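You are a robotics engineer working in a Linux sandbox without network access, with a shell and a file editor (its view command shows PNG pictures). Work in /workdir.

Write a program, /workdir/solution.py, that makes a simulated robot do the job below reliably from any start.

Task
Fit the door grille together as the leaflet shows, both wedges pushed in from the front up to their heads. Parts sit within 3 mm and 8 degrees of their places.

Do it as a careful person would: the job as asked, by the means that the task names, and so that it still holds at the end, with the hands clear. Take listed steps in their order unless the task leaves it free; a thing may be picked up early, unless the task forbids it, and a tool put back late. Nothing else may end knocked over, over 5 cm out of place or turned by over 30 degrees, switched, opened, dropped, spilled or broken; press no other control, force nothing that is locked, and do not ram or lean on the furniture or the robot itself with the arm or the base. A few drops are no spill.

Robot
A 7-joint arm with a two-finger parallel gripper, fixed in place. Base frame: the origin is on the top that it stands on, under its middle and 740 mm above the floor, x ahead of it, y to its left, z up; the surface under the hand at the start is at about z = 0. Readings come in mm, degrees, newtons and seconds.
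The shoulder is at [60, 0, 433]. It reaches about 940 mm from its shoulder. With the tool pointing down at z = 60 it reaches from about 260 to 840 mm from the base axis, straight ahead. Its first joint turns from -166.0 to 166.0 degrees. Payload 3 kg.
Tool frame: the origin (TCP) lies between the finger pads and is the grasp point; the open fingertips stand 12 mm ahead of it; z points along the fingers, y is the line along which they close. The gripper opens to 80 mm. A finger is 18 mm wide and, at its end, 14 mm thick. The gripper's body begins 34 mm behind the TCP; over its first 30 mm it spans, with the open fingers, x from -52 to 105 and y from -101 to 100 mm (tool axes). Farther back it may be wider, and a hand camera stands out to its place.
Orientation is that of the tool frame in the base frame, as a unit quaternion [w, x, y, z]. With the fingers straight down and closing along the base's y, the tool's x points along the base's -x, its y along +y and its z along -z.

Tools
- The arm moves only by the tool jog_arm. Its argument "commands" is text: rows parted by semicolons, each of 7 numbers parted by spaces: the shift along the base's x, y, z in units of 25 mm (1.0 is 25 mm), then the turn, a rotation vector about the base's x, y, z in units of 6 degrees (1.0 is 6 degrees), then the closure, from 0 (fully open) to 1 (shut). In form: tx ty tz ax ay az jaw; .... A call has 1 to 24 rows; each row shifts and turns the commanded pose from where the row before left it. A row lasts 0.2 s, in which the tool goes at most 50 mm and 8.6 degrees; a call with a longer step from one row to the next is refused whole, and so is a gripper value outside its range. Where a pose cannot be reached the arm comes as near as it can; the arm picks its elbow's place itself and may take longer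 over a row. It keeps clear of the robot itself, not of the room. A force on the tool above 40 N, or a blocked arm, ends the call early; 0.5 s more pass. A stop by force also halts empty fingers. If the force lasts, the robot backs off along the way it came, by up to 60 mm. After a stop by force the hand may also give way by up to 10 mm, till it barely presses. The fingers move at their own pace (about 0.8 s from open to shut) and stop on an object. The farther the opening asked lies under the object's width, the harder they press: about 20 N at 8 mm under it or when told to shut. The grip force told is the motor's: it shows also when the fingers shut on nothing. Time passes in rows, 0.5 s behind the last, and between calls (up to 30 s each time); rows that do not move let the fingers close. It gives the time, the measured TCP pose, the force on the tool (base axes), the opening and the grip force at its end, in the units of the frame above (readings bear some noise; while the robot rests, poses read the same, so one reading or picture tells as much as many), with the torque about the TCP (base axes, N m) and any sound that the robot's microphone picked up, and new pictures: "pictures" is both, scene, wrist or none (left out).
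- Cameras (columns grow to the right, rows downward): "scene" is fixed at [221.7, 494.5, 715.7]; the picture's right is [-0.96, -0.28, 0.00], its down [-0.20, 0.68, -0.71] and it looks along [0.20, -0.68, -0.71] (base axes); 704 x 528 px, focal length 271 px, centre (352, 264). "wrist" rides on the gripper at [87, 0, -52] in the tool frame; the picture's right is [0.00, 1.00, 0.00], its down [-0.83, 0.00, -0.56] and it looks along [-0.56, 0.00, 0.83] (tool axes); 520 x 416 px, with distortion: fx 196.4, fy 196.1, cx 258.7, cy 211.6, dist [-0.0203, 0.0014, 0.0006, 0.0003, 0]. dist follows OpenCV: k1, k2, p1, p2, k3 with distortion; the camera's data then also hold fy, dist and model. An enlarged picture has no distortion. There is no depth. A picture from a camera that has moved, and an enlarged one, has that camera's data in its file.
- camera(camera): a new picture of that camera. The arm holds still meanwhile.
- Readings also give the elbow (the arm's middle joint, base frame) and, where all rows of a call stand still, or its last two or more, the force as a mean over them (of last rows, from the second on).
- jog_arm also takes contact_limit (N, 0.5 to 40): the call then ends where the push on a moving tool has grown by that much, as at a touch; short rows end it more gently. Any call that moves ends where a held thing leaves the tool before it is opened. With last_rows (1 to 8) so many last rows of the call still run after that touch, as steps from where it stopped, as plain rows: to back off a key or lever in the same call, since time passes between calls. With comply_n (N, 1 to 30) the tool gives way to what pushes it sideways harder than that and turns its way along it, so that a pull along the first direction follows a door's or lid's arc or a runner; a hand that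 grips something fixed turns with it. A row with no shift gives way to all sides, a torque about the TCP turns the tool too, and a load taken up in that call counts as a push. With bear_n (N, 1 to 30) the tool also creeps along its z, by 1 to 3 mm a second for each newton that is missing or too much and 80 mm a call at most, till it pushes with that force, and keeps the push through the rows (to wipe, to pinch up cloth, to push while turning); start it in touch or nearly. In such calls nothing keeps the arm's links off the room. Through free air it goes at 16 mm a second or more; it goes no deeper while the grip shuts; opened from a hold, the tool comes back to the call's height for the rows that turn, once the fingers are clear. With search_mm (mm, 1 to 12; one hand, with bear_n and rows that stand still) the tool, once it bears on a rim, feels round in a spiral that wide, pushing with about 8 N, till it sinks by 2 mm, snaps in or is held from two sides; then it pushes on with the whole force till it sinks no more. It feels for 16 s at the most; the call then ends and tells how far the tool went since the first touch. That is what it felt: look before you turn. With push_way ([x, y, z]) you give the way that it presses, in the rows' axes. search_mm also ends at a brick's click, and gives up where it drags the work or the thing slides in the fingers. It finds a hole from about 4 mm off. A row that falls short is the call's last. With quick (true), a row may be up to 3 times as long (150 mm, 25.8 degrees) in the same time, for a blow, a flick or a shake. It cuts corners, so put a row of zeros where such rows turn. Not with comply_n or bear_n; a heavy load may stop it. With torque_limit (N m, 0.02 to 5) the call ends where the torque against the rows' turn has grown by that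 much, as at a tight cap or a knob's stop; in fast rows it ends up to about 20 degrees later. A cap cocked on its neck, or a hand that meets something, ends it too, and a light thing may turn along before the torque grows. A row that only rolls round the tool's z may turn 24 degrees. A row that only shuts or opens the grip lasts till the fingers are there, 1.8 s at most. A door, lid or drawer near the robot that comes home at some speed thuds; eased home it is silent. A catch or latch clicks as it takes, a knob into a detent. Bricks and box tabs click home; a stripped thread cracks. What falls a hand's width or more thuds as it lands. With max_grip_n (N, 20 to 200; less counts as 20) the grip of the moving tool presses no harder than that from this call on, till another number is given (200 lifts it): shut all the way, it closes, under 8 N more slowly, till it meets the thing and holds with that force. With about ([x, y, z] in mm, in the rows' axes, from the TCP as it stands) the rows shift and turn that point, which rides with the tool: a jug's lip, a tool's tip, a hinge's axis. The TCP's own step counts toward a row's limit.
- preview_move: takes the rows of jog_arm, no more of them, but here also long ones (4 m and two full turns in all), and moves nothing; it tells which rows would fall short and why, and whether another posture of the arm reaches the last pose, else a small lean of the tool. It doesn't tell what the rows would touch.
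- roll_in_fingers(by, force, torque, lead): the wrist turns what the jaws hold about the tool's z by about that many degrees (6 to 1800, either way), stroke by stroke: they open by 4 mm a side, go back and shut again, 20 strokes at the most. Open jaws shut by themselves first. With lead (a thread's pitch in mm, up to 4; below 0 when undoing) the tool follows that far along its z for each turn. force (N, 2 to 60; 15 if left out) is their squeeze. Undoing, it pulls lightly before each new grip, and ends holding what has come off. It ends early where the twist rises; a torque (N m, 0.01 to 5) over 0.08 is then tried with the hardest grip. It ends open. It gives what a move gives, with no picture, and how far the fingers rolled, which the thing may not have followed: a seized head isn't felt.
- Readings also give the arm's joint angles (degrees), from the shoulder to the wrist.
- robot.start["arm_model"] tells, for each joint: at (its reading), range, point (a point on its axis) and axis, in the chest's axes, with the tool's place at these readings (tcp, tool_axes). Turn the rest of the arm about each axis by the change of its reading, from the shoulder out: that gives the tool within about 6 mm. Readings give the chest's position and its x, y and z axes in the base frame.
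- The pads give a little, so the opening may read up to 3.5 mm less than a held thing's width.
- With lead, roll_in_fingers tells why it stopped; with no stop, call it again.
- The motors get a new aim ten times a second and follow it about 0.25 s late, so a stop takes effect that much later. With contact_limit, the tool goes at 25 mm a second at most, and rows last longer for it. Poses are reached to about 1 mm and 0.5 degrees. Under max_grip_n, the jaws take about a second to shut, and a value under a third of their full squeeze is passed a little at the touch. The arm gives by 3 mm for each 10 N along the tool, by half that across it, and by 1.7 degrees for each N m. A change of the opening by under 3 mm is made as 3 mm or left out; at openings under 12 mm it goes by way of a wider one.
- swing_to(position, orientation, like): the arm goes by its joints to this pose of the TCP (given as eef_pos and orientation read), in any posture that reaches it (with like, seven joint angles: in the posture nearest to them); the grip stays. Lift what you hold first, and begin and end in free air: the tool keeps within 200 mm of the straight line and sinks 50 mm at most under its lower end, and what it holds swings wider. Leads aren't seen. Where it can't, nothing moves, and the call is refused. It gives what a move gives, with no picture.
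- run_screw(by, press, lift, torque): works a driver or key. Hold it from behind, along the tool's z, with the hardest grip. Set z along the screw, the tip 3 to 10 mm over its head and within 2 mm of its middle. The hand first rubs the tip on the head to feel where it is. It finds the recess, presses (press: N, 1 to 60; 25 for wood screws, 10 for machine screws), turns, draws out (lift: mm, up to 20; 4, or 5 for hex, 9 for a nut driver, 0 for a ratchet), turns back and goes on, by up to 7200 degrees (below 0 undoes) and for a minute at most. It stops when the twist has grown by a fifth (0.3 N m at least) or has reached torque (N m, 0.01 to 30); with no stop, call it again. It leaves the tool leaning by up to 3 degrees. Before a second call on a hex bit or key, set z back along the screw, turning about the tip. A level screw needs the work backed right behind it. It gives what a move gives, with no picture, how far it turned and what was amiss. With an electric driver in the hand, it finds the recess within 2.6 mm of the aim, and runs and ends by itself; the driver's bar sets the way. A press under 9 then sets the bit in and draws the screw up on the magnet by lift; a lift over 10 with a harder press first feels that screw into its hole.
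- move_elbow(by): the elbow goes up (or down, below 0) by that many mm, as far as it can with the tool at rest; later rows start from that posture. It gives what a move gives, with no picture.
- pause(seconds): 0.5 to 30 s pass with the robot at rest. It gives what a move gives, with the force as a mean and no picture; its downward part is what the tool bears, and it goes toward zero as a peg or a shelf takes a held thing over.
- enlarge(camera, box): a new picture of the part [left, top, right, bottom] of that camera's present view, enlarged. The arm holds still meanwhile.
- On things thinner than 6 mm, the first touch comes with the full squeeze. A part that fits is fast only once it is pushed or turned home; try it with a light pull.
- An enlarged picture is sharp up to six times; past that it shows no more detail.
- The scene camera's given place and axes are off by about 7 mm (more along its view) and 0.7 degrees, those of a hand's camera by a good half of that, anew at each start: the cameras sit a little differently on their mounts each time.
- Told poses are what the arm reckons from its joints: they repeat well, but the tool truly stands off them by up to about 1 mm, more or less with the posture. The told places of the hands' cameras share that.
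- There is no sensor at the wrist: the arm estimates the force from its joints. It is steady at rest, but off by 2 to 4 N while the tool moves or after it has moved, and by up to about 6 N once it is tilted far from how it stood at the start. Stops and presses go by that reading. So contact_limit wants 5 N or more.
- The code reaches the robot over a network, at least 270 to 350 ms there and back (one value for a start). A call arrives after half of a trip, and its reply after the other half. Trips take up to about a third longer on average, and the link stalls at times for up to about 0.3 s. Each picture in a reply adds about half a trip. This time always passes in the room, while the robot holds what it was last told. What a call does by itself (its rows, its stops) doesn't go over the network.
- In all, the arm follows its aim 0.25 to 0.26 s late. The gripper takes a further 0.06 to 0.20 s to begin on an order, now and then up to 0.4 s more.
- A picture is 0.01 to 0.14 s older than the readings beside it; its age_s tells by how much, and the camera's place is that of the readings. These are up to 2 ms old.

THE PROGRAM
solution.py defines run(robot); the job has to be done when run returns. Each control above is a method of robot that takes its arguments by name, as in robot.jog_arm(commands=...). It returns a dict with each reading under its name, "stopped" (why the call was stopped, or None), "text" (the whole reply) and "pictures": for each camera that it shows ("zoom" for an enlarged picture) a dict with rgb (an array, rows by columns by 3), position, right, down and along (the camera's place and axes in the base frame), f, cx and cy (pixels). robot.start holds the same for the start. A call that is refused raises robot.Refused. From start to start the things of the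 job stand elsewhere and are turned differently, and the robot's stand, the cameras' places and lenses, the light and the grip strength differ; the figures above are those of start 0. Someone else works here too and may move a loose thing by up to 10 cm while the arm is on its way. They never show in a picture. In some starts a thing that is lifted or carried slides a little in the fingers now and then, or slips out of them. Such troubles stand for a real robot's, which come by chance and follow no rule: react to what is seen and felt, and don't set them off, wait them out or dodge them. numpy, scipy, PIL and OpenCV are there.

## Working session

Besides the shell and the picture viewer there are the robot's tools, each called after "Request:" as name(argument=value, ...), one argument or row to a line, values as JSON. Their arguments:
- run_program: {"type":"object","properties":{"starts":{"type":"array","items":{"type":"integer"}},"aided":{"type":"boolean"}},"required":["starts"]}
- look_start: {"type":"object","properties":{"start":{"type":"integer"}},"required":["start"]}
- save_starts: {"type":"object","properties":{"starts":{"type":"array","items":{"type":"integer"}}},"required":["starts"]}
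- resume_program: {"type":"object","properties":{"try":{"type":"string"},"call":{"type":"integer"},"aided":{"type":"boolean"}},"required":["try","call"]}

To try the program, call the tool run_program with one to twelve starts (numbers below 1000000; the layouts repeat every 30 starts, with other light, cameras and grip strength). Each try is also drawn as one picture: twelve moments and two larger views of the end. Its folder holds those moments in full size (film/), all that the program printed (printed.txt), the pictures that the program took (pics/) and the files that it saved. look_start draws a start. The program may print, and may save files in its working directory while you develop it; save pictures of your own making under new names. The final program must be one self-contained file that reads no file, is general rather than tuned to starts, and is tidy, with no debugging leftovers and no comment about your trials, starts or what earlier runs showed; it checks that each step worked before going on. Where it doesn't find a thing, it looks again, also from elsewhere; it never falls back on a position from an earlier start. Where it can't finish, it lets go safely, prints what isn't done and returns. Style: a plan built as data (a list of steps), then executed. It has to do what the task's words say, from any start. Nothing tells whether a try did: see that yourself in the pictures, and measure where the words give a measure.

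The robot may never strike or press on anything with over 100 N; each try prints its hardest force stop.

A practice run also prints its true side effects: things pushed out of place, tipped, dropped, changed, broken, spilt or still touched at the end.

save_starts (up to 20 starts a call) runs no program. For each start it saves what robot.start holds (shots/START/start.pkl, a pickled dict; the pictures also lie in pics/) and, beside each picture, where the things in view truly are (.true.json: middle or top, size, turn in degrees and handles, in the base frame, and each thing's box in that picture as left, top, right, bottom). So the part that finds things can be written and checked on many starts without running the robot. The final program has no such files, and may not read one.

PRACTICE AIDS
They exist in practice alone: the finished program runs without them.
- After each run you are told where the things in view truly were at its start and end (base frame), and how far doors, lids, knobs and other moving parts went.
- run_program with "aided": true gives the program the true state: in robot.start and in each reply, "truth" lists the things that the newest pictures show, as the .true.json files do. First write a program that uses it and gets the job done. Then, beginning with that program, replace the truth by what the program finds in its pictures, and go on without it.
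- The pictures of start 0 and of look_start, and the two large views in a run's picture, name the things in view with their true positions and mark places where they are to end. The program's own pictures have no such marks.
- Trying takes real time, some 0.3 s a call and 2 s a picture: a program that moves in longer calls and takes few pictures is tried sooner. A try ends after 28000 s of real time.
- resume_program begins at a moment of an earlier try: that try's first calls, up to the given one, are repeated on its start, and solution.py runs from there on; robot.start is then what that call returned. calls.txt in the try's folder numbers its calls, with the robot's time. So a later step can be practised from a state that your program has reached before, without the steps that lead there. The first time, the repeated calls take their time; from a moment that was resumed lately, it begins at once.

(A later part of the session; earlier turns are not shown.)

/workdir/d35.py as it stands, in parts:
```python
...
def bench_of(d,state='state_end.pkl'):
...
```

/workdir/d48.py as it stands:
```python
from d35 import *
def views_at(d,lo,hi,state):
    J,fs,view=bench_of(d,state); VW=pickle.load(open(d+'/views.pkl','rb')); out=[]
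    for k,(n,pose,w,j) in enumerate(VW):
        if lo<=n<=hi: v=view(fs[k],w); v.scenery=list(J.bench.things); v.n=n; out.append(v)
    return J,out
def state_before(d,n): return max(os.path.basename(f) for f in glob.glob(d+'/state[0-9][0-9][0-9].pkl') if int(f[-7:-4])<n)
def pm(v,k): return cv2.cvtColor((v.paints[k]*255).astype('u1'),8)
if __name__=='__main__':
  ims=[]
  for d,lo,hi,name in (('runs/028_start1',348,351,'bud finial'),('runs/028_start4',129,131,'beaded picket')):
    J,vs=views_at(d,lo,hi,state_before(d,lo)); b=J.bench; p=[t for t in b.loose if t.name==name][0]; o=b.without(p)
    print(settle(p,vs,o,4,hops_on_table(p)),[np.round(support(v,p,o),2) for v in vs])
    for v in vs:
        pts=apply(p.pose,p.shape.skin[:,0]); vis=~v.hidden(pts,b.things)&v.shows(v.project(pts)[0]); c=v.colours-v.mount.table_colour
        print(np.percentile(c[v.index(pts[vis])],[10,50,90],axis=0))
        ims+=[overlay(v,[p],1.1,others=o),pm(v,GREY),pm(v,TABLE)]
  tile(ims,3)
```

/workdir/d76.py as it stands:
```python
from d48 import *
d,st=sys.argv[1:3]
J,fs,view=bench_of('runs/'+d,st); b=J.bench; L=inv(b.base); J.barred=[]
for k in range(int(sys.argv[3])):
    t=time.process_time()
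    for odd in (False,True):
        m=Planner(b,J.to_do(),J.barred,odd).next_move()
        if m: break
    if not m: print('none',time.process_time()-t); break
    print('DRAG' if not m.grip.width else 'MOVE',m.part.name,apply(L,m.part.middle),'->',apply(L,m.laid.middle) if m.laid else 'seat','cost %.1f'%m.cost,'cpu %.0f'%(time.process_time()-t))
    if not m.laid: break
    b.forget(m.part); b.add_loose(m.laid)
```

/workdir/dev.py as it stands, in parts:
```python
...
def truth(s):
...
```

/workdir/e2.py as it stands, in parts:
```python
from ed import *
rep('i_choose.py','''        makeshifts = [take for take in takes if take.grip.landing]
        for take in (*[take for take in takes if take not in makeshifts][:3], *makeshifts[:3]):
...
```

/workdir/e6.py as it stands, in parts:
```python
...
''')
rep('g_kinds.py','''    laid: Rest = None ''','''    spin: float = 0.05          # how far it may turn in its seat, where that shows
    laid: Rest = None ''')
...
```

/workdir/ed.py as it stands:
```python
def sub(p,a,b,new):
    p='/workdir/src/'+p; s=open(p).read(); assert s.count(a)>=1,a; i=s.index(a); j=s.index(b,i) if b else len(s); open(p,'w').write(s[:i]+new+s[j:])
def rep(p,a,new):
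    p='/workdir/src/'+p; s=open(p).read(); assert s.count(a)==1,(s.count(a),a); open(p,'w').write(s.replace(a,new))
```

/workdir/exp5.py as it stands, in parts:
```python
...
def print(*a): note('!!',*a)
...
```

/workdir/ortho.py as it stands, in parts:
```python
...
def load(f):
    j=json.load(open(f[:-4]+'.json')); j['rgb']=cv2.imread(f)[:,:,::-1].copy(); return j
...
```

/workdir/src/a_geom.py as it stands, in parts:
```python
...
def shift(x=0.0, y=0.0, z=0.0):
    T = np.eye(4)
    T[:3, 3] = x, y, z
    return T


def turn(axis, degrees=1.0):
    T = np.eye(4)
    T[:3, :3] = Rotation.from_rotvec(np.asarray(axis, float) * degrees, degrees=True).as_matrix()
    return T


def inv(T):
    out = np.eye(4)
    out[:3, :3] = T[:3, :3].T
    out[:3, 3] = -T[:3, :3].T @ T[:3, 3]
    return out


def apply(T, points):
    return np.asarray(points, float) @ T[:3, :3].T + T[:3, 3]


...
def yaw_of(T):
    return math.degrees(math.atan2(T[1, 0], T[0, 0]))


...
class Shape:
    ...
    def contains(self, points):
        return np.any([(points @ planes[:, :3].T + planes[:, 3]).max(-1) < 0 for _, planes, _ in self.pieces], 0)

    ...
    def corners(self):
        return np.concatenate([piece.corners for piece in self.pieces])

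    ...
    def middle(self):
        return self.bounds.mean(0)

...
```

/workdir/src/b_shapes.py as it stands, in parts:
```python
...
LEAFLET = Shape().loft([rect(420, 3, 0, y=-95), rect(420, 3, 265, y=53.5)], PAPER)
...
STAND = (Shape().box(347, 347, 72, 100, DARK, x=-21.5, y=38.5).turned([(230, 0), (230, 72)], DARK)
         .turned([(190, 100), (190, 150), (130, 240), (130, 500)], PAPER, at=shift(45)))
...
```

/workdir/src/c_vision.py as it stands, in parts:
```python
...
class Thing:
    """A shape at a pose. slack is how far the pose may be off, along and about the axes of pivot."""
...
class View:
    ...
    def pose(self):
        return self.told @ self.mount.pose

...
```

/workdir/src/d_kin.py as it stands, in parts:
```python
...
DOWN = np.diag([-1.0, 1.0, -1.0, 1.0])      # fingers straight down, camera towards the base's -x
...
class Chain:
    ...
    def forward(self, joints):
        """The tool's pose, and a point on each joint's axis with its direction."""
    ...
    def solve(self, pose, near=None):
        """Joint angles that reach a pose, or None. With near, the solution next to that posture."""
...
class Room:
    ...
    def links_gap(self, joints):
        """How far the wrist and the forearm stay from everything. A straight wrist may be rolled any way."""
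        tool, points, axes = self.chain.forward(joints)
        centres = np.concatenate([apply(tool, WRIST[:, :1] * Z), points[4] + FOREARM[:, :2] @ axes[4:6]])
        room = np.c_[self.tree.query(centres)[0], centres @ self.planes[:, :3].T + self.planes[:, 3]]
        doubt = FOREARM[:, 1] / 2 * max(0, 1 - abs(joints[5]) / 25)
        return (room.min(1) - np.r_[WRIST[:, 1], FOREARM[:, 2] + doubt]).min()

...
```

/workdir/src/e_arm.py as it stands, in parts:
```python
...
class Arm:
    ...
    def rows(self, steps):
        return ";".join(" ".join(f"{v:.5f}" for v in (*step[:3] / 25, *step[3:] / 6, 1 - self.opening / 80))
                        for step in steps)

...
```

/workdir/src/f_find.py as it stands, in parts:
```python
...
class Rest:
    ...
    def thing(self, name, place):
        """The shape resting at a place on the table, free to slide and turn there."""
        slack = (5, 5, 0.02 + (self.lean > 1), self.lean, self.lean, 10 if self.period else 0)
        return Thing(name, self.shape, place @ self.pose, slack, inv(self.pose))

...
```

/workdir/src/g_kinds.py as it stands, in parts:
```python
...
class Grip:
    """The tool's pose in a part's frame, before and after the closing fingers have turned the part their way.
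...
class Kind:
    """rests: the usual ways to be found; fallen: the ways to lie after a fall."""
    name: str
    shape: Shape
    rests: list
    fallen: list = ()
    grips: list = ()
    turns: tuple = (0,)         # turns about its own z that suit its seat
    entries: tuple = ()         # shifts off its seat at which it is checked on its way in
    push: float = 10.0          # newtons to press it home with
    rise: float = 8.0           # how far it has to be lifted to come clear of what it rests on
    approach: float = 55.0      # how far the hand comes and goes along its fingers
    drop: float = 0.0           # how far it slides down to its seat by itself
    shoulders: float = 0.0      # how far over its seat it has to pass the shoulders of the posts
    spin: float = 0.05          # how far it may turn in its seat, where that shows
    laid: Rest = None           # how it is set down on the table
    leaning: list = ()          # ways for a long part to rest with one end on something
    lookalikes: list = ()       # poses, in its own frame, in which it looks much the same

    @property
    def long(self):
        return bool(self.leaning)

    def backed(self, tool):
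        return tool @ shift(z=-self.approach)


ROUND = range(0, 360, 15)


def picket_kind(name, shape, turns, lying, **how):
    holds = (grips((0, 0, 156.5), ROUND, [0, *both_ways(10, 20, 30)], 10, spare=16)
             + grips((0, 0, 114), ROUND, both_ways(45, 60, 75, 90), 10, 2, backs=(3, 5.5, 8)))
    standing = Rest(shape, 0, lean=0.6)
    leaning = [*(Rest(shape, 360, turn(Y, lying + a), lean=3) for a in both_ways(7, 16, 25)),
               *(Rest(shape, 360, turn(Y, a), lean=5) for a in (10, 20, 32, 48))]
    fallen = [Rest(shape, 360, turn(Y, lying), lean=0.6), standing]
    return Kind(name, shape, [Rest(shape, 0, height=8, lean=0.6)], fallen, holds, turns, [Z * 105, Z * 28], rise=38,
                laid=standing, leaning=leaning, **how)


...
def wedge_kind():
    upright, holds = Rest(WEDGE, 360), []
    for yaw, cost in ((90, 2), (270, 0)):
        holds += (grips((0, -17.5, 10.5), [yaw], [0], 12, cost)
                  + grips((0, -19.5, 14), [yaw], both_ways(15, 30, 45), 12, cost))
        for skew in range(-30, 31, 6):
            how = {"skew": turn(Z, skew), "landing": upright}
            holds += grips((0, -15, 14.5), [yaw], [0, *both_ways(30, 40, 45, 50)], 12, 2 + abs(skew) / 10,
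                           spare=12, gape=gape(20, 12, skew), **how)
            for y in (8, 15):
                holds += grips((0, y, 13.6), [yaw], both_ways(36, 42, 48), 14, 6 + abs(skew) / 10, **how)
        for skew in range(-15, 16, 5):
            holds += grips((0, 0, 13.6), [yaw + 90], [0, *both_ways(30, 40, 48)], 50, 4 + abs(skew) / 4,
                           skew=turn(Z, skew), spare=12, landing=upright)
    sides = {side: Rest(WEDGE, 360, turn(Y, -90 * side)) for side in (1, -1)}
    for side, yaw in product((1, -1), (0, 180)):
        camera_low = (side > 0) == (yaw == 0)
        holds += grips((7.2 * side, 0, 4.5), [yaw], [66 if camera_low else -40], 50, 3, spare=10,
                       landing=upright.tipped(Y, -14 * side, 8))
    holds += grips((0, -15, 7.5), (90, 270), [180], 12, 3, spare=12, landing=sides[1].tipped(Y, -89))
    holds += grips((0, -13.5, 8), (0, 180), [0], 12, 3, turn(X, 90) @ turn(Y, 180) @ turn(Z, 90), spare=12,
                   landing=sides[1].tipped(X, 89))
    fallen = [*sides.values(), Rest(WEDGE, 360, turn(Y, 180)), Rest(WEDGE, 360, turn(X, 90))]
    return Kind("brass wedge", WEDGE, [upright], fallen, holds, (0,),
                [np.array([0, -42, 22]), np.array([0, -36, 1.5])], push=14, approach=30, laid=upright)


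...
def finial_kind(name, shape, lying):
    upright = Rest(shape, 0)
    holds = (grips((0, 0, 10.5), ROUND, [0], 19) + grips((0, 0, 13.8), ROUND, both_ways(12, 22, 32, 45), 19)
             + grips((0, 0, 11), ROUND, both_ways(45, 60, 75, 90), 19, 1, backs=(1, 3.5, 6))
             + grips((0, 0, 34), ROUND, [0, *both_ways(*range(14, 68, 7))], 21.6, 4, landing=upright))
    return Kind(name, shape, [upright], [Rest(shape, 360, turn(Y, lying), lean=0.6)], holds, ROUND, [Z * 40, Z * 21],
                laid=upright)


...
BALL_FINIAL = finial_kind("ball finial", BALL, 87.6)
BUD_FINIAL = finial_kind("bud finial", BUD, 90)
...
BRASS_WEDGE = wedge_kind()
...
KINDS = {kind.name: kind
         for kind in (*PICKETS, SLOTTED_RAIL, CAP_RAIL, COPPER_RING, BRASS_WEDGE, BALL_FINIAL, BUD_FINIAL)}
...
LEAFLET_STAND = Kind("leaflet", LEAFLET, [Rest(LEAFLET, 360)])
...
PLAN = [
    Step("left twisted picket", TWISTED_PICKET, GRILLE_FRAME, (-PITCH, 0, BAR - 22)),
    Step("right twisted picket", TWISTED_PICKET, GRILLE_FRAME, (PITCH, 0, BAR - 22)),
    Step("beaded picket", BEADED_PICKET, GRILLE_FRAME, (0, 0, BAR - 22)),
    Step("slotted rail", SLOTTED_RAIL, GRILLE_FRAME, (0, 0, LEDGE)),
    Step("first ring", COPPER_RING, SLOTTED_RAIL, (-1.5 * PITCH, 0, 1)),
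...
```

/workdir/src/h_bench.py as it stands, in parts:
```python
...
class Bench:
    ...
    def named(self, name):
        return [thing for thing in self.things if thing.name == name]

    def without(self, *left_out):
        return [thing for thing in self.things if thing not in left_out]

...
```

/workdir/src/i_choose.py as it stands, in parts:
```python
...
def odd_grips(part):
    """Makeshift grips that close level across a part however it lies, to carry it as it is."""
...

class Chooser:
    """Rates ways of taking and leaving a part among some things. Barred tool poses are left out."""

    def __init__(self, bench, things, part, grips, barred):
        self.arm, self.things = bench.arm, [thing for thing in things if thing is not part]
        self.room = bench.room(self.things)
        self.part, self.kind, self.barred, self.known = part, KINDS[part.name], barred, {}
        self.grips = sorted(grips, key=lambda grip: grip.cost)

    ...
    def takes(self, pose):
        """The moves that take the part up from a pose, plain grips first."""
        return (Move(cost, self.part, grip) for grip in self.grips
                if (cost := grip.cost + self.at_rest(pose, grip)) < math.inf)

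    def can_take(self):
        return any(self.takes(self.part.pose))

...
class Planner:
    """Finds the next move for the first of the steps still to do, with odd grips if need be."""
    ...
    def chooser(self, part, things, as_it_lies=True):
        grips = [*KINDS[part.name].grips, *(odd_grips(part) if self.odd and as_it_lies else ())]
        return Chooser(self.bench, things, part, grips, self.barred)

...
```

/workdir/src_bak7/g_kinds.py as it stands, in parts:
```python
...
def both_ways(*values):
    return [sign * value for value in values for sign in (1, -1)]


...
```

View /workdir/runs/038_start43/film.png

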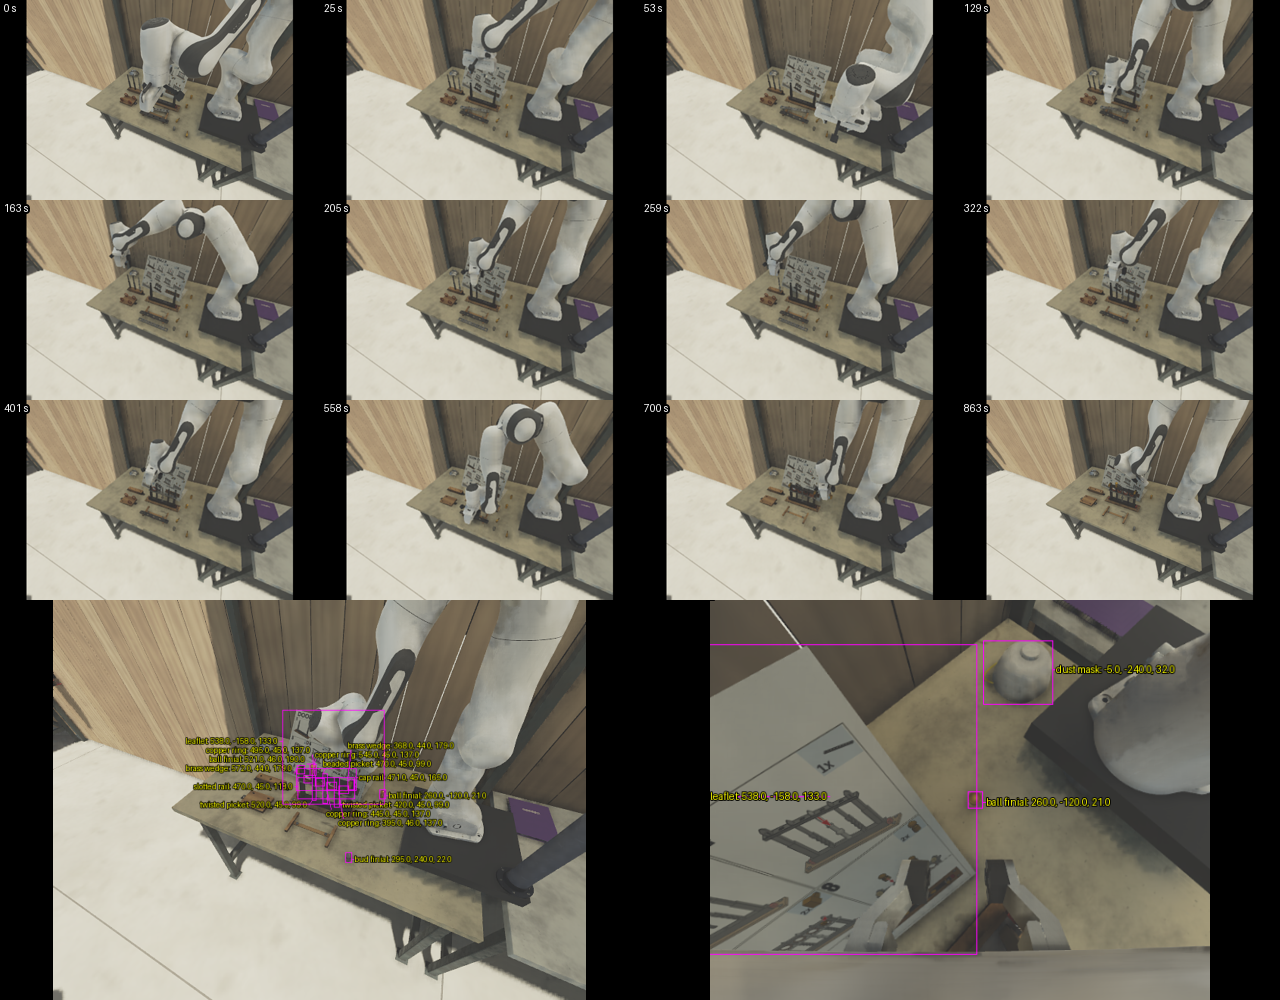

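```bash
cd /workdir; export OMP_NUM_THREADS=1 OPENBLAS_NUM_THREADS=1; cat > d78.py <<'E'
from d48 import *
d='runs/038_start43'
J,fs,view=bench_of(d,'state044.pkl'); b=J.bench; L=inv(b.base); J.barred=[]; ch=J.arm.chain
print(ch.low,ch.high)
p=min([t for t in b.loose if t.name=='ball finial'],key=lambda t:np.linalg.norm(apply(L,t.middle)-(210,164,21)))
room=b.room(b.without(p)); K=KINDS[p.name]; C=Counter(); rows=[]
for g in K.grips:
    tool=p.pose@g.pose; way=[shift(z=K.rise)@tool,tool,K.backed(tool)]
    if tool[2,2]>0.3: continue
    gaps=np.min([room.gaps(w,g.opening) for w in way],0)
    js=[ch.solve(w) for w in way]
    lg=min([room.links_gap(j) for j in js if j is not None],default=-99)
    rows.append((min(gaps.min(),lg),gaps[:2].round(),round(lg),[j is not None for j in js],tool[:3,2].round(2),tool[:3,0].round(2),js[1]))
    C[(gaps.min()>0.5,all(j is not None for j in js),lg>0)]+=1
print(C)
for r in sorted([r for r in rows if all(r[3])],key=lambda r:-r[0])[:12]: print(*r[1:3],*r[4:6],r[6].round())
print()
for r in sorted([r for r in rows if r[1].min()>0],key=lambda r:-r[1].min())[:12]: print(*r[1:6])
E
python d78.py
```

```text
[-156.  -94. -156.   40. -156.  -25. -199.] [156.  94. 156. 172. 156. 171. 109.]
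Counter({(np.False_, True, np.False_): 744, (np.False_, False, False): 318, (np.False_, True, np.True_): 82, (np.True_, False, False): 27, (np.False_, False, np.True_): 18, (np.True_, True, np.False_): 11})
[22. -4.] 16 [ 0.29 -0.49 -0.82] [-0.42  0.71 -0.57] [ -16.   35.   -1.  163. -151.   50. -163.]
[22. -4.] 16 [ 0.29 -0.49 -0.82] [ 0.42 -0.71  0.57] [ -16.   35.   -1.  163. -151.   50.   17.]
[ 22. -10.] 34 [ 0.15 -0.55 -0.82] [-0.22  0.79 -0.57] [ -17.   35.    0.  161. -137.   45. -161.]
[ 22. -10.] 34 [ 0.15 -0.55 -0.82] [ 0.22 -0.79  0.57] [ -17.   35.    0.  161. -137.   45.   19.]
[ 22. -10.] 21 [ 0.18 -0.64 -0.74] [-0.2   0.72 -0.67] [  -5.   37.   -3.  161. -130.   50. -157.]
[ 22. -10.] 21 [ 0.18 -0.64 -0.74] [ 0.2  -0.72  0.67] [  -5.   37.   -3.  161. -130.   50.   23.]
[ 22. -11.] 37 [ 0.12 -0.45 -0.88] [-0.24  0.85 -0.47] [ -28.   33.    4.  160. -142.   39. -166.]
[ 22. -11.] 37 [ 0.12 -0.45 -0.88] [ 0.24 -0.85  0.47] [ -28.   33.    4.  160. -142.   39.   14.]
[ 4. -8.] -12 [-0.2  -0.06 -0.98] [-0.94 -0.26  0.21] [-14.  42.  -6. 164.  10. -16. -43.]
[ 22. -12.] 3 [ 0.34 -0.58 -0.74] [-0.38  0.64 -0.67] [  -3.   38.   -5.  164. -144.   56. -156.]
[ 22. -12.] 3 [ 0.34 -0.58 -0.74] [ 0.38 -0.64  0.67] [  -3.   38.   -5.  164. -144.   56.   24.]
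[ 22. -13.] 15 [ 0.2  -0.73 -0.66] [ 0.17 -0.63  0.75] [   5.   41.   -5.  160. -121.   54.   26.]

[24. 17.] -27 [False, False, True] [ 0.21  0.12 -0.97] [-0.84 -0.49 -0.24]
[24. 10.] -99 [False, False, False] [ 0.17 -0.17 -0.97] [ 0.69 -0.68  0.24]
[22.  9.] -99 [False, False, False] [ 0.41 -0.23 -0.88] [ 0.77 -0.44  0.47]
[23.  8.] -26 [True, True, True] [ 0.31  0.18 -0.93] [-0.8  -0.47 -0.36]
[23.  8.] -99 [False, False, False] [ 0.26 -0.25 -0.93] [ 0.67 -0.65  0.36]
[25.  7.] -99 [False, False, False] [-0.  0. -1.] [-0.86 -0.51  0.  ]
[22.  5.] -99 [False, False, False] [ 0.56 -0.14 -0.82] [ 0.79 -0.21  0.57]
[ 4. 15.] -99 [False, False, False] [ 0.18  0.11 -0.98] [-0.84 -0.5  -0.21]
[4. 4.] -99 [False, False, False] [ 0.15 -0.15 -0.98] [ 0.7  -0.69  0.21]
[24.  4.] -30 [False, False, True] [ 0.17  0.17 -0.97] [0.68 0.69 0.24]
[22.  4.] -85 [True, True, True] [-0.    0.47 -0.88] [-0.01  0.88  0.47]
[24.  4.] -30 [False, False, True] [ 0.17  0.17 -0.97] [-0.68 -0.69 -0.24]
```

```bash
cd /workdir; export OMP_NUM_THREADS=1 OPENBLAS_NUM_THREADS=1; cat >> d78.py <<'E'
print()
lo,hi=ch.low.copy(),ch.high.copy(); ch.low=lo-300; ch.high=hi+300
ch.low[6]=lo[6]
for g in K.grips:
    tool=p.pose@g.pose; way=[shift(z=K.rise)@tool,tool,K.backed(tool)]
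    if tool[2,2]>0.3: continue
    gaps=np.min([room.gaps(w,g.opening) for w in way],0)
    if gaps.min()>2:
        j=ch.solve(tool); print(gaps[:2].round(),'h',(tool[2,3]).round(),tool[:3,2].round(2),tool[:3,0].round(2),None if j is None else (j.round(),round(room.links_gap(j)),round(b.room(b.named('leaflet')).links_gap(j))))
print(J.arm.chain.points, np.transpose(pickle.load(open(d+'/state044.pkl','rb'))['start']['arm_model']['range']))
E
python d78.py | tail -45
```

```text
[24. 17.] -27 [False, False, True] [ 0.21  0.12 -0.97] [-0.84 -0.49 -0.24]
[24. 10.] -99 [False, False, False] [ 0.17 -0.17 -0.97] [ 0.69 -0.68  0.24]
[22.  9.] -99 [False, False, False] [ 0.41 -0.23 -0.88] [ 0.77 -0.44  0.47]
[23.  8.] -26 [True, True, True] [ 0.31  0.18 -0.93] [-0.8  -0.47 -0.36]
[23.  8.] -99 [False, False, False] [ 0.26 -0.25 -0.93] [ 0.67 -0.65  0.36]
[25.  7.] -99 [False, False, False] [-0.  0. -1.] [-0.86 -0.51  0.  ]
[22.  5.] -99 [False, False, False] [ 0.56 -0.14 -0.82] [ 0.79 -0.21  0.57]
[ 4. 15.] -99 [False, False, False] [ 0.18  0.11 -0.98] [-0.84 -0.5  -0.21]
[4. 4.] -99 [False, False, False] [ 0.15 -0.15 -0.98] [ 0.7  -0.69  0.21]
[24.  4.] -30 [False, False, True] [ 0.17  0.17 -0.97] [0.68 0.69 0.24]
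[22.  4.] -85 [True, True, True] [-0.    0.47 -0.88] [-0.01  0.88  0.47]
[24.  4.] -30 [False, False, True] [ 0.17  0.17 -0.97] [-0.68 -0.69 -0.24]

[4. 3.] h 17.0 [ 0.15  0.15 -0.98] [0.69 0.7  0.21] (array([-53.,  49.,   5., 166., -15., -35.,  96.]), -45, -45)
[4. 3.] h 17.0 [ 0.1   0.18 -0.98] [0.48 0.85 0.21] (array([-54.,  47.,   6., 166., -15., -29.,  82.]), -46, -46)
[3. 4.] h 17.0 [-0.    0.37 -0.93] [-0.01  0.93  0.37] (array([-70.,  43.,  16., 162., -14.,  -5.,  47.]), -78, -78)
[ 4. 15.] h 17.0 [ 0.18  0.11 -0.98] [-0.84 -0.5  -0.21] (array([-51.,  51.,   4., 167., -13., -41., -69.]), -40, -40)
[4. 3.] h 17.0 [ 0.15  0.15 -0.98] [-0.69 -0.7  -0.21] (array([-53.,  49.,   5., 166., -15., -35., -84.]), -45, -45)
[4. 3.] h 17.0 [ 0.1   0.18 -0.98] [-0.48 -0.85 -0.21] (array([-54.,  47.,   6., 166., -15., -29., -98.]), -46, -46)
[4. 4.] h 17.0 [ 0.15 -0.15 -0.98] [ 0.7  -0.69  0.21] (array([ -26.,   57.,   -1.,  167.,    4.,  -55., -164.]), -18, 41)
[3. 9.] h 17.0 [ 0.33 -0.18 -0.93] [ 0.81 -0.46  0.37] (array([ -33.,   67.,    0.,  164.,   -1.,  -74., -183.]), -56, 21)
[3. 3.] h 17.0 [ 0.36 -0.09 -0.93] [ 0.9  -0.23  0.37] None
[24.  4.] h 37.0 [ 0.17  0.17 -0.97] [0.68 0.69 0.24] (array([-58.,  44.,   6., 169., -18., -32.,  97.]), -50, -50)
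[24.  3.] h 37.0 [ 0.12  0.21 -0.97] [0.48 0.84 0.24] (array([-59.,  42.,   7., 168., -19., -25.,  83.]), -51, -51)
[23.  3.] h 37.0 [ 0.18  0.31 -0.93] [0.46 0.81 0.36] (array([-30.,  33.,  -1., 155., 110.,  23., -23.]), -46, -46)
[22.  4.] h 37.0 [-0.    0.47 -0.88] [-0.01  0.88  0.47] (array([-80.,  40.,  24., 162.,  -7.,   6.,  39.]), -85, -85)
[25.  7.] h 38.0 [-0.  0. -1.] [-0.86 -0.51  0.  ] (array([-31.,  41.,   0., 169.,  -0., -31., -62.]), 18, 18)
[24. 17.] h 37.0 [ 0.21  0.12 -0.97] [-0.84 -0.49 -0.24] (array([-55.,  47.,   5., 169., -17., -39., -69.]), -45, -45)
[23.  8.] h 37.0 [ 0.31  0.18 -0.93] [-0.8  -0.47 -0.36] (array([ -25.,   33.,   -6.,  157.,  132.,   30., -195.]), -25, -25)
[24.  4.] h 37.0 [ 0.17  0.17 -0.97] [-0.68 -0.69 -0.24] (array([-58.,  44.,   6., 169., -18., -32., -83.]), -50, -50)
[24.  3.] h 37.0 [ 0.12  0.21 -0.97] [-0.48 -0.84 -0.24] (array([-59.,  42.,   7., 168., -19., -25., -97.]), -51, -51)
[24. 10.] h 37.0 [ 0.17 -0.17 -0.97] [ 0.69 -0.68  0.24] (array([ -25.,   54.,   -1.,  170.,    5.,  -57., -164.]), -19, 45)
[23.  8.] h 37.0 [ 0.26 -0.25 -0.93] [ 0.67 -0.65  0.36] (array([ -22.,   61.,   -1.,  168.,    7.,  -69., -162.]), -44, 58)
[23.  2.] h 37.0 [ 0.31 -0.18 -0.93] [ 0.81 -0.46  0.36] (array([ -33.,   62.,    0.,  168.,   -1.,  -71., -183.]), -47, 30)
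[22.  9.] h 37.0 [ 0.41 -0.23 -0.88] [ 0.77 -0.44  0.47] (array([ -33.,   70.,    0.,  166.,   -2.,  -83., -183.]), -57, 22)
[22.  2.] h 37.0 [ 0.5  -0.28 -0.82] [ 0.71 -0.4   0.57] (array([ -33.,   77.,   -0.,  162.,   -2.,  -94., -183.]), -47, -12)
[22.  5.] h 37.0 [ 0.56 -0.14 -0.82] [ 0.79 -0.21  0.57] None
[[ 60.2   0.  433.1]
 [ 60.2   0.  433.1]
 [ 25.6 -34.3 745.4]
 [ 80.   26.4 758.1]
 [312.4 283.2 572.7]
 [312.4 283.2 572.7]
 [371.6 348.2 465.8]] [[-164.  -99. -164.    6. -164.  -33. -209.]
 [ 164.   99.  164.  174.  164.  179.  119.]]
```

```bash
cd /workdir; export OMP_NUM_THREADS=1 OPENBLAS_NUM_THREADS=1; ls shots | tr '\n' ' '; cat > d79.py <<'E'
from d48 import *
import re
for s in range(20):
    T=truth(s); F=T[0].pose; L=inv(F)
    js=json.load(open(f'/workdir/shots/{s}/pics/000_scene.true.json'))['things']
    lf=[t for t in T if t.name=='leaflet'][0]; real=any(t['name']=='leaflet' for t in js)
    print(s,'robot',L[:2,3].round(),'yaw',round(yaw_of(F)),'leaf',(apply(L,lf.middle)[:2].round(),round(yaw_of(L@lf.pose))) if real else '-',' '.join('%s(%d,%d r%d)'%(t.name[:2],*apply(L,t.middle)[:2],np.linalg.norm(t.middle[:2])) for t in T if 'finial' in t.name or 'wedge' in t.name))
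E
python d79.py
```

```text
0 1 10 11 12 13 14 15 16 17 18 19 2 3 4 5 6 7 8 9 0 robot [470.  45.] yaw -180 leaf (array([-100.,  266.]), -1) ba(-6,85 r477) bu(230,-230 r364) ba(200,-22 r278) br(168,-210 r394) br(280,-108 r243)
1 robot [470.  45.] yaw -180 leaf (array([ 25., 284.]), -2) ba(235,112 r244) bu(-54,135 r531) ba(104,112 r372) br(189,-164 r350) br(194,-15 r282)
2 robot [ 470. -155.] yaw -180 leaf (array([-69., 247.]), 1) ba(-65,102 r593) bu(184,-79 r295) ba(103,128 r464) br(53,-224 r422) br(262,-79 r221)
3 robot [470.  45.] yaw 90 leaf (array([-55., 266.]), 7) ba(201,-50 r285) bu(78,55 r392) ba(174,67 r296) br(250,-176 r312) br(199,-190 r359)
4 robot [ 470. -155.] yaw -180 leaf - ba(65,-53 r417) bu(271,106 r329) ba(109,-218 r366) br(192,-93 r284) br(277,-208 r200)
5 robot [ 470. -155.] yaw 135 leaf - ba(0,103 r537) bu(226,14 r296) ba(251,-208 r224) br(221,-133 r249) br(293,-222 r188)
6 robot [470.  45.] yaw -180 leaf - ba(4,72 r466) bu(136,-238 r437) ba(205,-25 r274) br(253,-60 r241) br(246,-182 r318)
7 robot [470.  45.] yaw -180 leaf (array([-117.,  210.]), -5) ba(1,54 r469) bu(196,25 r274) ba(294,37 r176) br(161,-158 r369) br(271,-151 r279)
8 robot [ 470. -155.] yaw -135 leaf - ba(40,-234 r437) bu(-41,-47 r523) ba(167,-230 r311) br(228,-63 r258) br(170,-71 r310)
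9 robot [470. -55.] yaw 135 leaf (array([109., 254.]), -5) ba(61,-245 r450) bu(226,-203 r284) ba(238,105 r281) br(129,-216 r377) br(204,-81 r267)
10 robot [470.  45.] yaw -180 leaf (array([-74., 270.]), -3) ba(84,136 r396) bu(43,77 r428) ba(215,46 r255) br(165,-113 r343) br(171,-204 r388)
11 robot [ 470. -155.] yaw 135 leaf (array([ 32., 262.]), 6) ba(178,-146 r291) bu(220,64 r332) ba(174,107 r395) br(227,-147 r242) br(321,-36 r190)
12 robot [420.  -5.] yaw 180 leaf (array([120., 240.]), 13) ba(144,77 r287) bu(30,48 r393) ba(167,-115 r276) br(211,-182 r274) br(168,-177 r305)
13 robot [470.  45.] yaw -180 leaf - ba(210,164 r286) bu(174,-195 r380) ba(200,42 r270) br(176,-107 r330) br(267,-189 r309)
14 robot [470. -55.] yaw -135 leaf - ba(52,53 r431) bu(138,85 r360) ba(249,21 r233) br(189,-167 r302) br(248,-39 r221)
15 robot [470.  45.] yaw -180 leaf - ba(238,130 r247) bu(-19,118 r494) ba(91,105 r383) br(232,-207 r345) br(251,-114 r269)
16 robot [ 470. -155.] yaw 135 leaf - ba(97,-228 r379) bu(100,68 r432) ba(228,-213 r248) br(284,-25 r226) br(212,-107 r261)
17 robot [ 470. -155.] yaw 135 leaf - ba(218,-43 r275) bu(131,-216 r344) ba(51,113 r497) br(272,-44 r226) br(172,-184 r299)
18 robot [ 470. -155.] yaw 135 leaf (array([ 51., 238.]), 14) ba(65,80 r468) bu(250,50 r301) ba(240,-85 r239) br(154,-182 r316) br(334,-67 r161)
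19 robot [ 470. -155.] yaw 135 leaf (array([ 67., 272.]), -1) ba(-86,91 r608) bu(106,-53 r377) ba(360,18 r205) br(158,-153 r311) br(289,-222 r192)
```

```bash
cd /workdir; export OMP_NUM_THREADS=1 OPENBLAS_NUM_THREADS=1; cat > d80.py <<'E'
from d48 import *
J,fs,view=bench_of('runs/038_start43','state044.pkl'); b=J.bench; ch=J.arm.chain
seed=int(sys.argv[1]); N=int(sys.argv[2]); rng=np.random.default_rng(seed)
TR=[truth(s) for s in range(20)]; out=[]
for i in range(N):
    s=rng.integers(20); T=TR[s]; F=T[0].pose
    leaf=LEAFLET_STAND.rests[0].thing('leaflet',F@shift(rng.uniform(-120,120),rng.uniform(190,270))@turn(Z,rng.uniform(-14,14)))
    things=[Thing('stand',STAND,np.eye(4)),*T[:4],leaf,*[t for t in T if 'picket' in t.name or 'rail' in t.name]]
    back=F[:3,1]; b.planes=[(0,0,1,0),np.r_[-back,(leaf.corners@back).max()+20]]; b.base=F
    K=(BALL_FINIAL,BUD_FINIAL,BRASS_WEDGE)[i%3]
    while True:
        loc=(rng.uniform(-90,360),rng.uniform(-245,165)) if i%3<2 else (rng.uniform(50,340),rng.uniform(-230,-15))
        p=K.rests[0].thing(K.name,F@shift(*loc)@turn(Z,rng.uniform(0,360) if i%3<2 else rng.normal(0,25)))
        cl=np.concatenate([t.cloud for t in things]); m=p.middle
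        if np.linalg.norm((cl-m)[:,:2],axis=1).min()>(22 if i%3<2 else 35) and not any(t.shape.contains(apply(inv(t.pose),[[*m[:2],z]])).any() for t in things for z in (3,80)): break
    b.things=[*things,p]; b.loose=[p]; res=None; t0=time.time()
    for odd in (False,True):
        c=Planner(b,PLAN,[],odd).chooser(p,b.things); m=next(c.takes(p.pose),None)
        if m: res=odd; break
    lm=apply(inv(F),leaf.corners[[0,3]])
    if res is not False: print(i,s,K.name,np.round(loc),'base',p.middle[:2].round(),'r',np.linalg.norm(p.middle[:2]).round(),'robot y',inv(F)[1,3].round(),'leaf',lm[:,:2].round().ravel(),'ODD' if res else 'NONE',flush=True)
    out.append((s,K.name,loc,res,[t.pose for t in (leaf,p)]))
print(Counter((o[1],o[3]) for o in out)); pickle.dump(out,open(f'feas{seed}.pkl','wb'))
E
(time python d80.py 0 300) > f0.txt 2>&1 & python d80.py 1 300 > f1.txt; wait; cat f0.txt f1.txt
```

```text
118 12 bud finial [206.   4.] base [214.  -9.] r 214.0 robot y -5.0 leaf [ 116.  116. -298.  192.] NONE
158 10 brass wedge [224. -18.] base [246.  63.] r 254.0 robot y 45.0 leaf [ 310.  172. -110.  195.] ODD
163 14 bud finial [319.  75.] base [199.  15.] r 199.0 robot y -55.0 leaf [ 297.   96. -119.  153.] NONE
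274 7 bud finial [277.  28.] base [193.  17.] r 194.0 robot y 45.0 leaf [ 277.   72. -131.  170.] NONE
Counter({('ball finial', False): 100, ('brass wedge', False): 99, ('bud finial', False): 97, ('bud finial', None): 3, ('brass wedge', True): 1})

real	0m14.987s
user	0m14.877s
sys	0m0.050s
81 16 ball finial [ 84. 107.] base [  88. -458.] r 466.0 robot y -155.0 leaf [334. 177. -78.  97.] NONE
106 15 bud finial [270.  24.] base [200.  21.] r 202.0 robot y 45.0 leaf [  97.   73. -313.  165.] ODD
123 12 ball finial [200.  28.] base [220. -33.] r 223.0 robot y -5.0 leaf [  86.  147. -332.  184.] NONE
220 7 bud finial [214. 162.] base [ 256. -117.] r 281.0 robot y 45.0 leaf [ 193.  141. -224.   94.] NONE
Counter({('brass wedge', False): 100, ('ball finial', False): 98, ('bud finial', False): 98, ('ball finial', None): 2, ('bud finial', True): 1, ('bud finial', None): 1})
```

```bash
cd /workdir; export OMP_NUM_THREADS=1 OPENBLAS_NUM_THREADS=1; python d80.py 2 1500 > f0.txt & python d80.py 3 1500 > f1.txt; wait; tail -n1 f0.txt f1.txt; cat > d81.py <<'E'
from d48 import *
J,fs,view=bench_of('runs/038_start43','state044.pkl'); b=J.bench; ch=J.arm.chain
TR=[truth(s) for s in range(20)]
CASES=[o for k in range(4) for o in pickle.load(open(f'feas{k}.pkl','rb')) if o[3] is None]
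def setup(o):
    s,name,loc,_,(lp,pp)=o; T=TR[s]; F=T[0].pose; leaf=Thing('leaflet',LEAFLET,lp); p=Thing(name,KINDS[name].shape,pp)
    b.things=[Thing('stand',STAND,np.eye(4)),*T[:4],leaf,*[t for t in T if 'picket' in t.name or 'rail' in t.name],p]; b.loose=[p]
    back=F[:3,1]; b.planes=[(0,0,1,0),np.r_[-back,(leaf.corners@back).max()+20]]; b.base=F
    return p,leaf
def ok(p):
    for odd in (False,True):
        if m:=next(Planner(b,PLAN,[],odd).chooser(p,b.things).takes(p.pose),None): return m
if __name__=='__main__':
  n=0
  for i,o in enumerate(CASES):
    p,leaf=setup(o); m=ok(p); n+=bool(m)
    d=lambda t:np.linalg.norm((t.cloud-p.middle)[:,:2],axis=1).min().round()
    if not m: print(i,o[0],o[1],np.round(o[2]),'base',p.middle[:2].round(),'r',np.linalg.norm(p.middle[:2]).round(),'leaf',d(leaf),'frame',d(b.things[1]),'stand',d(b.things[0]))
  print(n,len(CASES))
E
python d81.py
```

```text
==> f0.txt <==
Counter({('brass wedge', False): 494, ('bud finial', False): 492, ('ball finial', False): 487, ('ball finial', None): 12, ('bud finial', None): 8, ('brass wedge', None): 3, ('brass wedge', True): 3, ('ball finial', True): 1})

==> f1.txt <==
Counter({('ball finial', False): 493, ('brass wedge', False): 491, ('bud finial', False): 490, ('bud finial', None): 10, ('ball finial', None): 6, ('brass wedge', None): 5, ('brass wedge', True): 4, ('ball finial', True): 1})
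0 12 bud finial [206.   4.] base [214.  -9.] r 214.0 leaf 144.0 frame 53.0 stand 62.0
1 14 bud finial [319.  75.] base [199.  15.] r 199.0 leaf 30.0 frame 171.0 stand 47.0
2 7 bud finial [277.  28.] base [193.  17.] r 194.0 leaf 44.0 frame 124.0 stand 41.0
3 16 ball finial [ 84. 107.] base [  88. -458.] r 466.0 leaf 23.0 frame 72.0 stand 323.0
4 12 ball finial [200.  28.] base [220. -33.] r 223.0 leaf 164.0 frame 47.0 stand 68.0
5 7 bud finial [214. 162.] base [ 256. -117.] r 281.0 leaf 23.0 frame 141.0 stand 106.0
6 12 ball finial [206.  63.] base [214. -68.] r 224.0 leaf 60.0 frame 60.0 stand 62.0
7 0 ball finial [292.  99.] base [178. -54.] r 186.0 leaf 84.0 frame 154.0 stand 26.0
8 12 ball finial [221. 115.] base [ 199. -120.] r 233.0 leaf 26.0 frame 105.0 stand 49.0
9 12 brass wedge [196. -50.] base [224.  45.] r 229.0 leaf 232.0 frame 45.0 stand 72.0
10 17 ball finial [136.  83.] base [  68. -404.] r 410.0 leaf 24.0 frame 50.0 stand 269.0
11 7 ball finial [277. 133.] base [193. -88.] r 212.0 leaf 23.0 frame 159.0 stand 41.0
12 12 bud finial [227. -15.] base [193.  10.] r 193.0 leaf 220.0 frame 75.0 stand 41.0
13 12 ball finial [248. 120.] base [ 172. -125.] r 212.0 leaf 27.0 frame 128.0 stand 22.0
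14 12 bud finial [241. -50.] base [179.  45.] r 185.0 leaf 216.0 frame 90.0 stand 27.0
15 12 ball finial [233. 121.] base [ 187. -126.] r 225.0 leaf 34.0 frame 117.0 stand 36.0
16 13 ball finial [254.  70.] base [216. -25.] r 218.0 leaf 58.0 frame 107.0 stand 64.0
17 12 brass wedge [214. -21.] base [206.  16.] r 207.0 leaf 186.0 frame 61.0 stand 54.0
18 12 brass wedge [222. -27.] base [198.  22.] r 199.0 leaf 158.0 frame 69.0 stand 46.0
19 10 bud finial [276.  64.] base [194. -19.] r 195.0 leaf 40.0 frame 127.0 stand 42.0
20 8 ball finial [91. 81.] base [435. 101.] r 447.0 leaf 29.0 frame 46.0 stand 283.0
21 10 bud finial [264. 121.] base [206. -76.] r 220.0 leaf 27.0 frame 140.0 stand 54.0
22 12 ball finial [246. 165.] base [ 174. -170.] r 243.0 leaf 83.0 frame 160.0 stand 41.0
23 0 ball finial [282. 127.] base [188. -82.] r 205.0 leaf 48.0 frame 159.0 stand 36.0
24 4 bud finial [10. 97.] base [ 460. -252.] r 525.0 leaf 26.0 frame 62.0 stand 330.0
25 14 bud finial [345.  82.] base [185.  -9.] r 185.0 leaf 86.0 frame 198.0 stand 33.0
26 12 ball finial [177. -11.] base [243.   6.] r 243.0 leaf 143.0 frame 24.0 stand 91.0
27 14 bud finial [347.  90.] base [189. -16.] r 190.0 leaf 54.0 frame 202.0 stand 37.0
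28 7 bud finial [270. 102.] base [200. -57.] r 208.0 leaf 31.0 frame 135.0 stand 48.0
29 14 brass wedge [214. -32.] base [197. 165.] r 257.0 leaf 182.0 frame 62.0 stand 45.0
30 12 bud finial [236.   6.] base [184. -11.] r 184.0 leaf 182.0 frame 84.0 stand 32.0
31 0 bud finial [59. 69.] base [411. -24.] r 412.0 leaf 26.0 frame 34.0 stand 259.0
32 12 bud finial [190.  32.] base [230. -37.] r 233.0 leaf 168.0 frame 37.0 stand 78.0
33 13 bud finial [293.  68.] base [177. -23.] r 179.0 leaf 68.0 frame 144.0 stand 25.0
34 12 ball finial [173. 161.] base [ 247. -166.] r 297.0 leaf 25.0 frame 128.0 stand 100.0
35 12 brass wedge [206. -16.] base [214.  11.] r 214.0 leaf 159.0 frame 53.0 stand 62.0
36 14 brass wedge [206. -27.] base [207. 167.] r 266.0 leaf 143.0 frame 53.0 stand 55.0
37 12 ball finial [211. -20.] base [209.  15.] r 210.0 leaf 189.0 frame 58.0 stand 57.0
38 6 bud finial [287. 111.] base [183. -66.] r 195.0 leaf 81.0 frame 154.0 stand 31.0
39 0 bud finial [283. 164.] base [ 187. -119.] r 221.0 leaf 76.0 frame 184.0 stand 38.0
40 12 bud finial [194. -14.] base [226.   9.] r 226.0 leaf 242.0 frame 42.0 stand 74.0
41 3 bud finial [244. 158.] base [-113. -226.] r 252.0 leaf 27.0 frame 153.0 stand 91.0
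42 12 ball finial [207. 134.] base [ 213. -139.] r 255.0 leaf 43.0 frame 113.0 stand 61.0
43 10 ball finial [284.  95.] base [186. -50.] r 192.0 leaf 91.0 frame 144.0 stand 34.0
44 0 ball finial [249. 123.] base [221. -78.] r 235.0 leaf 31.0 frame 130.0 stand 70.0
45 14 bud finial [360. 131.] base [209. -53.] r 216.0 leaf 54.0 frame 228.0 stand 57.0
46 12 brass wedge [211. -25.] base [209.  20.] r 210.0 leaf 199.0 frame 58.0 stand 57.0
47 12 ball finial [53. 78.] base [367. -83.] r 376.0 leaf 30.0 frame 43.0 stand 215.0
48 12 brass wedge [215. -58.] base [205.  53.] r 212.0 leaf 235.0 frame 66.0 stand 53.0
49 4 bud finial [92. 75.] base [ 378. -230.] r 443.0 leaf 44.0 frame 40.0 stand 245.0
0 50
```

```bash
cd /workdir; export OMP_NUM_THREADS=1 OPENBLAS_NUM_THREADS=1; cat > d82.py <<'E'
from d81 import *
def solve_seed(pose,j5,j6):
    wrist = apply(pose, [0, 0, -200]) - ch.points[0]
    joints = np.array([math.degrees(math.atan2(wrist[1], wrist[0])), 15, 0, 120, j5, j6, 0])
    left = inv(ch.forward(joints)[0]) @ pose
    joints[6] = math.degrees(math.atan2(left[1, 0] - left[0, 1], left[0, 0] + left[1, 1]))
    return joints
lo,hi=ch.low.copy(),ch.high.copy()
def lean_grips(p):
    K=KINDS[p.name]
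    for yaw,tilt,lean in product(range(0,360,10),range(-70,71,7),(0,-8,8,-16,16,-25,25)):
        pose=shift(0,0,33)@turn(Z,yaw)@turn(X,lean)@turn(Y,tilt)@DOWN@shift(z=-3.5)
        yield Grip(pose,pose,21.6,abs(lean)/5+abs(tilt)/20,landing=K.laid)
res=[]
for i,o in enumerate(CASES):
    p,leaf=setup(o); r=[]
    ch.low=lo.copy(); ch.low[5]=-32; r.append(bool(ok(p)))
    if 'finial' in p.name:
        G=list(lean_grips(p))
        for gs in ([g for g in G if abs(g.pose[2,1])<0.01],[g for g in G if abs(g.pose[2,1])<0.3],G):
            r.append(Chooser(b,b.things,p,gs,[]).can_take())
    print(i,o[1],p.middle[:2].round(),[int(x) for x in r],flush=True)
E
python d82.py
```

```text
0 bud finial [214.  -9.] [0, 0, 1, 1]
1 bud finial [199.  15.] [0, 0, 0, 1]
2 bud finial [193.  17.] [0, 0, 1, 1]
3 ball finial [  88. -458.] [0, 0, 1, 1]
4 ball finial [220. -33.] [0, 0, 1, 1]
5 bud finial [ 256. -117.] [0, 0, 1, 1]
6 ball finial [214. -68.] [0, 0, 1, 1]
7 ball finial [178. -54.] [0, 0, 0, 1]
8 ball finial [ 199. -120.] [0, 0, 1, 1]
9 brass wedge [224.  45.] [0]
10 ball finial [  68. -404.] [0, 0, 1, 1]
11 ball finial [193. -88.] [0, 0, 0, 0]
12 bud finial [193.  10.] [0, 0, 1, 1]
13 ball finial [ 172. -125.] [0, 0, 0, 0]
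14 bud finial [179.  45.] [0, 0, 1, 1]
15 ball finial [ 187. -126.] [0, 0, 1, 1]
16 ball finial [216. -25.] [0, 0, 1, 1]
17 brass wedge [206.  16.] [0]
18 brass wedge [198.  22.] [0]
19 bud finial [194. -19.] [0, 0, 1, 1]
20 ball finial [435. 101.] [0, 0, 1, 1]
21 bud finial [206. -76.] [0, 0, 1, 1]
22 ball finial [ 174. -170.] [0, 0, 1, 1]
23 ball finial [188. -82.] [0, 0, 1, 1]
24 bud finial [ 460. -252.] [0, 1, 1, 1]
25 bud finial [185.  -9.] [0, 1, 1, 1]
26 ball finial [243.   6.] [0, 0, 1, 1]
27 bud finial [189. -16.] [0, 0, 0, 0]
28 bud finial [200. -57.] [0, 0, 0, 0]
29 brass wedge [197. 165.] [0]
30 bud finial [184. -11.] [0, 0, 0, 0]
31 bud finial [411. -24.] [0, 1, 1, 1]
32 bud finial [230. -37.] [0, 0, 1, 1]
33 bud finial [177. -23.] [0, 1, 1, 1]
34 ball finial [ 247. -166.] [0, 0, 1, 1]
35 brass wedge [214.  11.] [0]
36 brass wedge [207. 167.] [0]
37 ball finial [209.  15.] [0, 0, 1, 1]
38 bud finial [183. -66.] [0, 0, 1, 1]
39 bud finial [ 187. -119.] [0, 0, 1, 1]
40 bud finial [226.   9.] [0, 0, 1, 1]
41 bud finial [-113. -226.] [0, 0, 0, 1]
42 ball finial [ 213. -139.] [0, 0, 0, 1]
43 ball finial [186. -50.] [0, 0, 1, 1]
44 ball finial [221. -78.] [0, 0, 1, 1]
45 bud finial [209. -53.] [0, 0, 0, 0]
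46 brass wedge [209.  20.] [0]
47 ball finial [367. -83.] [0, 1, 1, 1]
48 brass wedge [205.  53.] [0]
49 bud finial [ 378. -230.] [0, 1, 1, 1]
```

```bash
cd /workdir; export OMP_NUM_THREADS=1 OPENBLAS_NUM_THREADS=1; cat > e1.py <<'E'
from ed import *
rep('i_choose.py','''class Chooser:''','''def leaned(part, grips):
    """Those makeshift grips that close level, with their closing line tilted. The part is taken to follow half way."""
    for grip, lean in product(grips, KINDS[part.name].leans):
        up = (part.pose @ grip.pose)[2, :3]
        if grip.landing and abs(up[1]) < 0.1:
            half = shift(z=3.5) @ turn(np.cross(Y, up), lean / 2) @ shift(z=-3.5)
            yield replace(grip, pose=grip.pose @ half @ half, settled=grip.settled @ half,
                          cost=grip.cost + abs(lean) / 4, gape=grip.gape + abs(lean) / 4)


class Chooser:''')
rep('i_choose.py','''        grips = [*KINDS[part.name].grips, *(odd_grips(part) if self.odd and as_it_lies else ())]
''','''        grips = list(KINDS[part.name].grips)
        if self.odd and as_it_lies:
            grips += odd_grips(part)
            grips += list(leaned(part, grips))
''')
rep('g_kinds.py','''    lookalikes: list = ()''','''    leans: list = ()            # how far the closing line may be tilted where room is scarce
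    lookalikes: list = ()''')
rep('g_kinds.py','''ROUND = range(0, 360, 15)
''','''ROUND = range(0, 360, 15)
LEANS = both_ways(8, 16, 24)
''')
rep('g_kinds.py','''laid=standing, leaning=leaning, **how)''','''laid=standing, leaning=leaning, leans=LEANS, **how)''')
rep('g_kinds.py','''push=14, approach=30, laid=upright)''','''push=14, approach=30, laid=upright,
                leans=LEANS)''')
rep('g_kinds.py','''[Z * 40, Z * 21],
                laid=upright)''','''[Z * 40, Z * 21],
                laid=upright, leans=LEANS)''')
E
python e1.py; time python d81.py; time python d76.py 038_start43 state366.pkl 3;  python d76.py 038_start43 state044.pkl 3
```

```text
1 14 bud finial [319.  75.] base [199.  15.] r 199.0 leaf 30.0 frame 171.0 stand 47.0
9 12 brass wedge [196. -50.] base [224.  45.] r 229.0 leaf 232.0 frame 45.0 stand 72.0
11 7 ball finial [277. 133.] base [193. -88.] r 212.0 leaf 23.0 frame 159.0 stand 41.0
13 12 ball finial [248. 120.] base [ 172. -125.] r 212.0 leaf 27.0 frame 128.0 stand 22.0
17 12 brass wedge [214. -21.] base [206.  16.] r 207.0 leaf 186.0 frame 61.0 stand 54.0
18 12 brass wedge [222. -27.] base [198.  22.] r 199.0 leaf 158.0 frame 69.0 stand 46.0
22 12 ball finial [246. 165.] base [ 174. -170.] r 243.0 leaf 83.0 frame 160.0 stand 41.0
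27 14 bud finial [347.  90.] base [189. -16.] r 190.0 leaf 54.0 frame 202.0 stand 37.0
29 14 brass wedge [214. -32.] base [197. 165.] r 257.0 leaf 182.0 frame 62.0 stand 45.0
30 12 bud finial [236.   6.] base [184. -11.] r 184.0 leaf 182.0 frame 84.0 stand 32.0
35 12 brass wedge [206. -16.] base [214.  11.] r 214.0 leaf 159.0 frame 53.0 stand 62.0
45 14 bud finial [360. 131.] base [209. -53.] r 216.0 leaf 54.0 frame 228.0 stand 57.0
46 12 brass wedge [211. -25.] base [209.  20.] r 210.0 leaf 199.0 frame 58.0 stand 57.0
48 12 brass wedge [215. -58.] base [205.  53.] r 212.0 leaf 235.0 frame 66.0 stand 53.0
36 50
MOVE ball finial [210.34 163.96  21.14] -> [-181.55 -198.59   21.14] cost 15.2 cpu 6
MOVE ball finial [-181.55 -198.59   21.14] -> seat cost 0.3 cpu 0
MOVE slotted rail [-26.89 -93.57  16.05] -> [  18.28 -220.15    4.  ] cost 7.3 cpu 3
MOVE twisted picket [-344.78   37.02   94.99] -> seat cost 0.8 cpu 2
real	1m12.773s
user	1m12.683s
sys	0m0.044s

real	0m7.304s
user	0m7.248s
sys	0m0.052s
```

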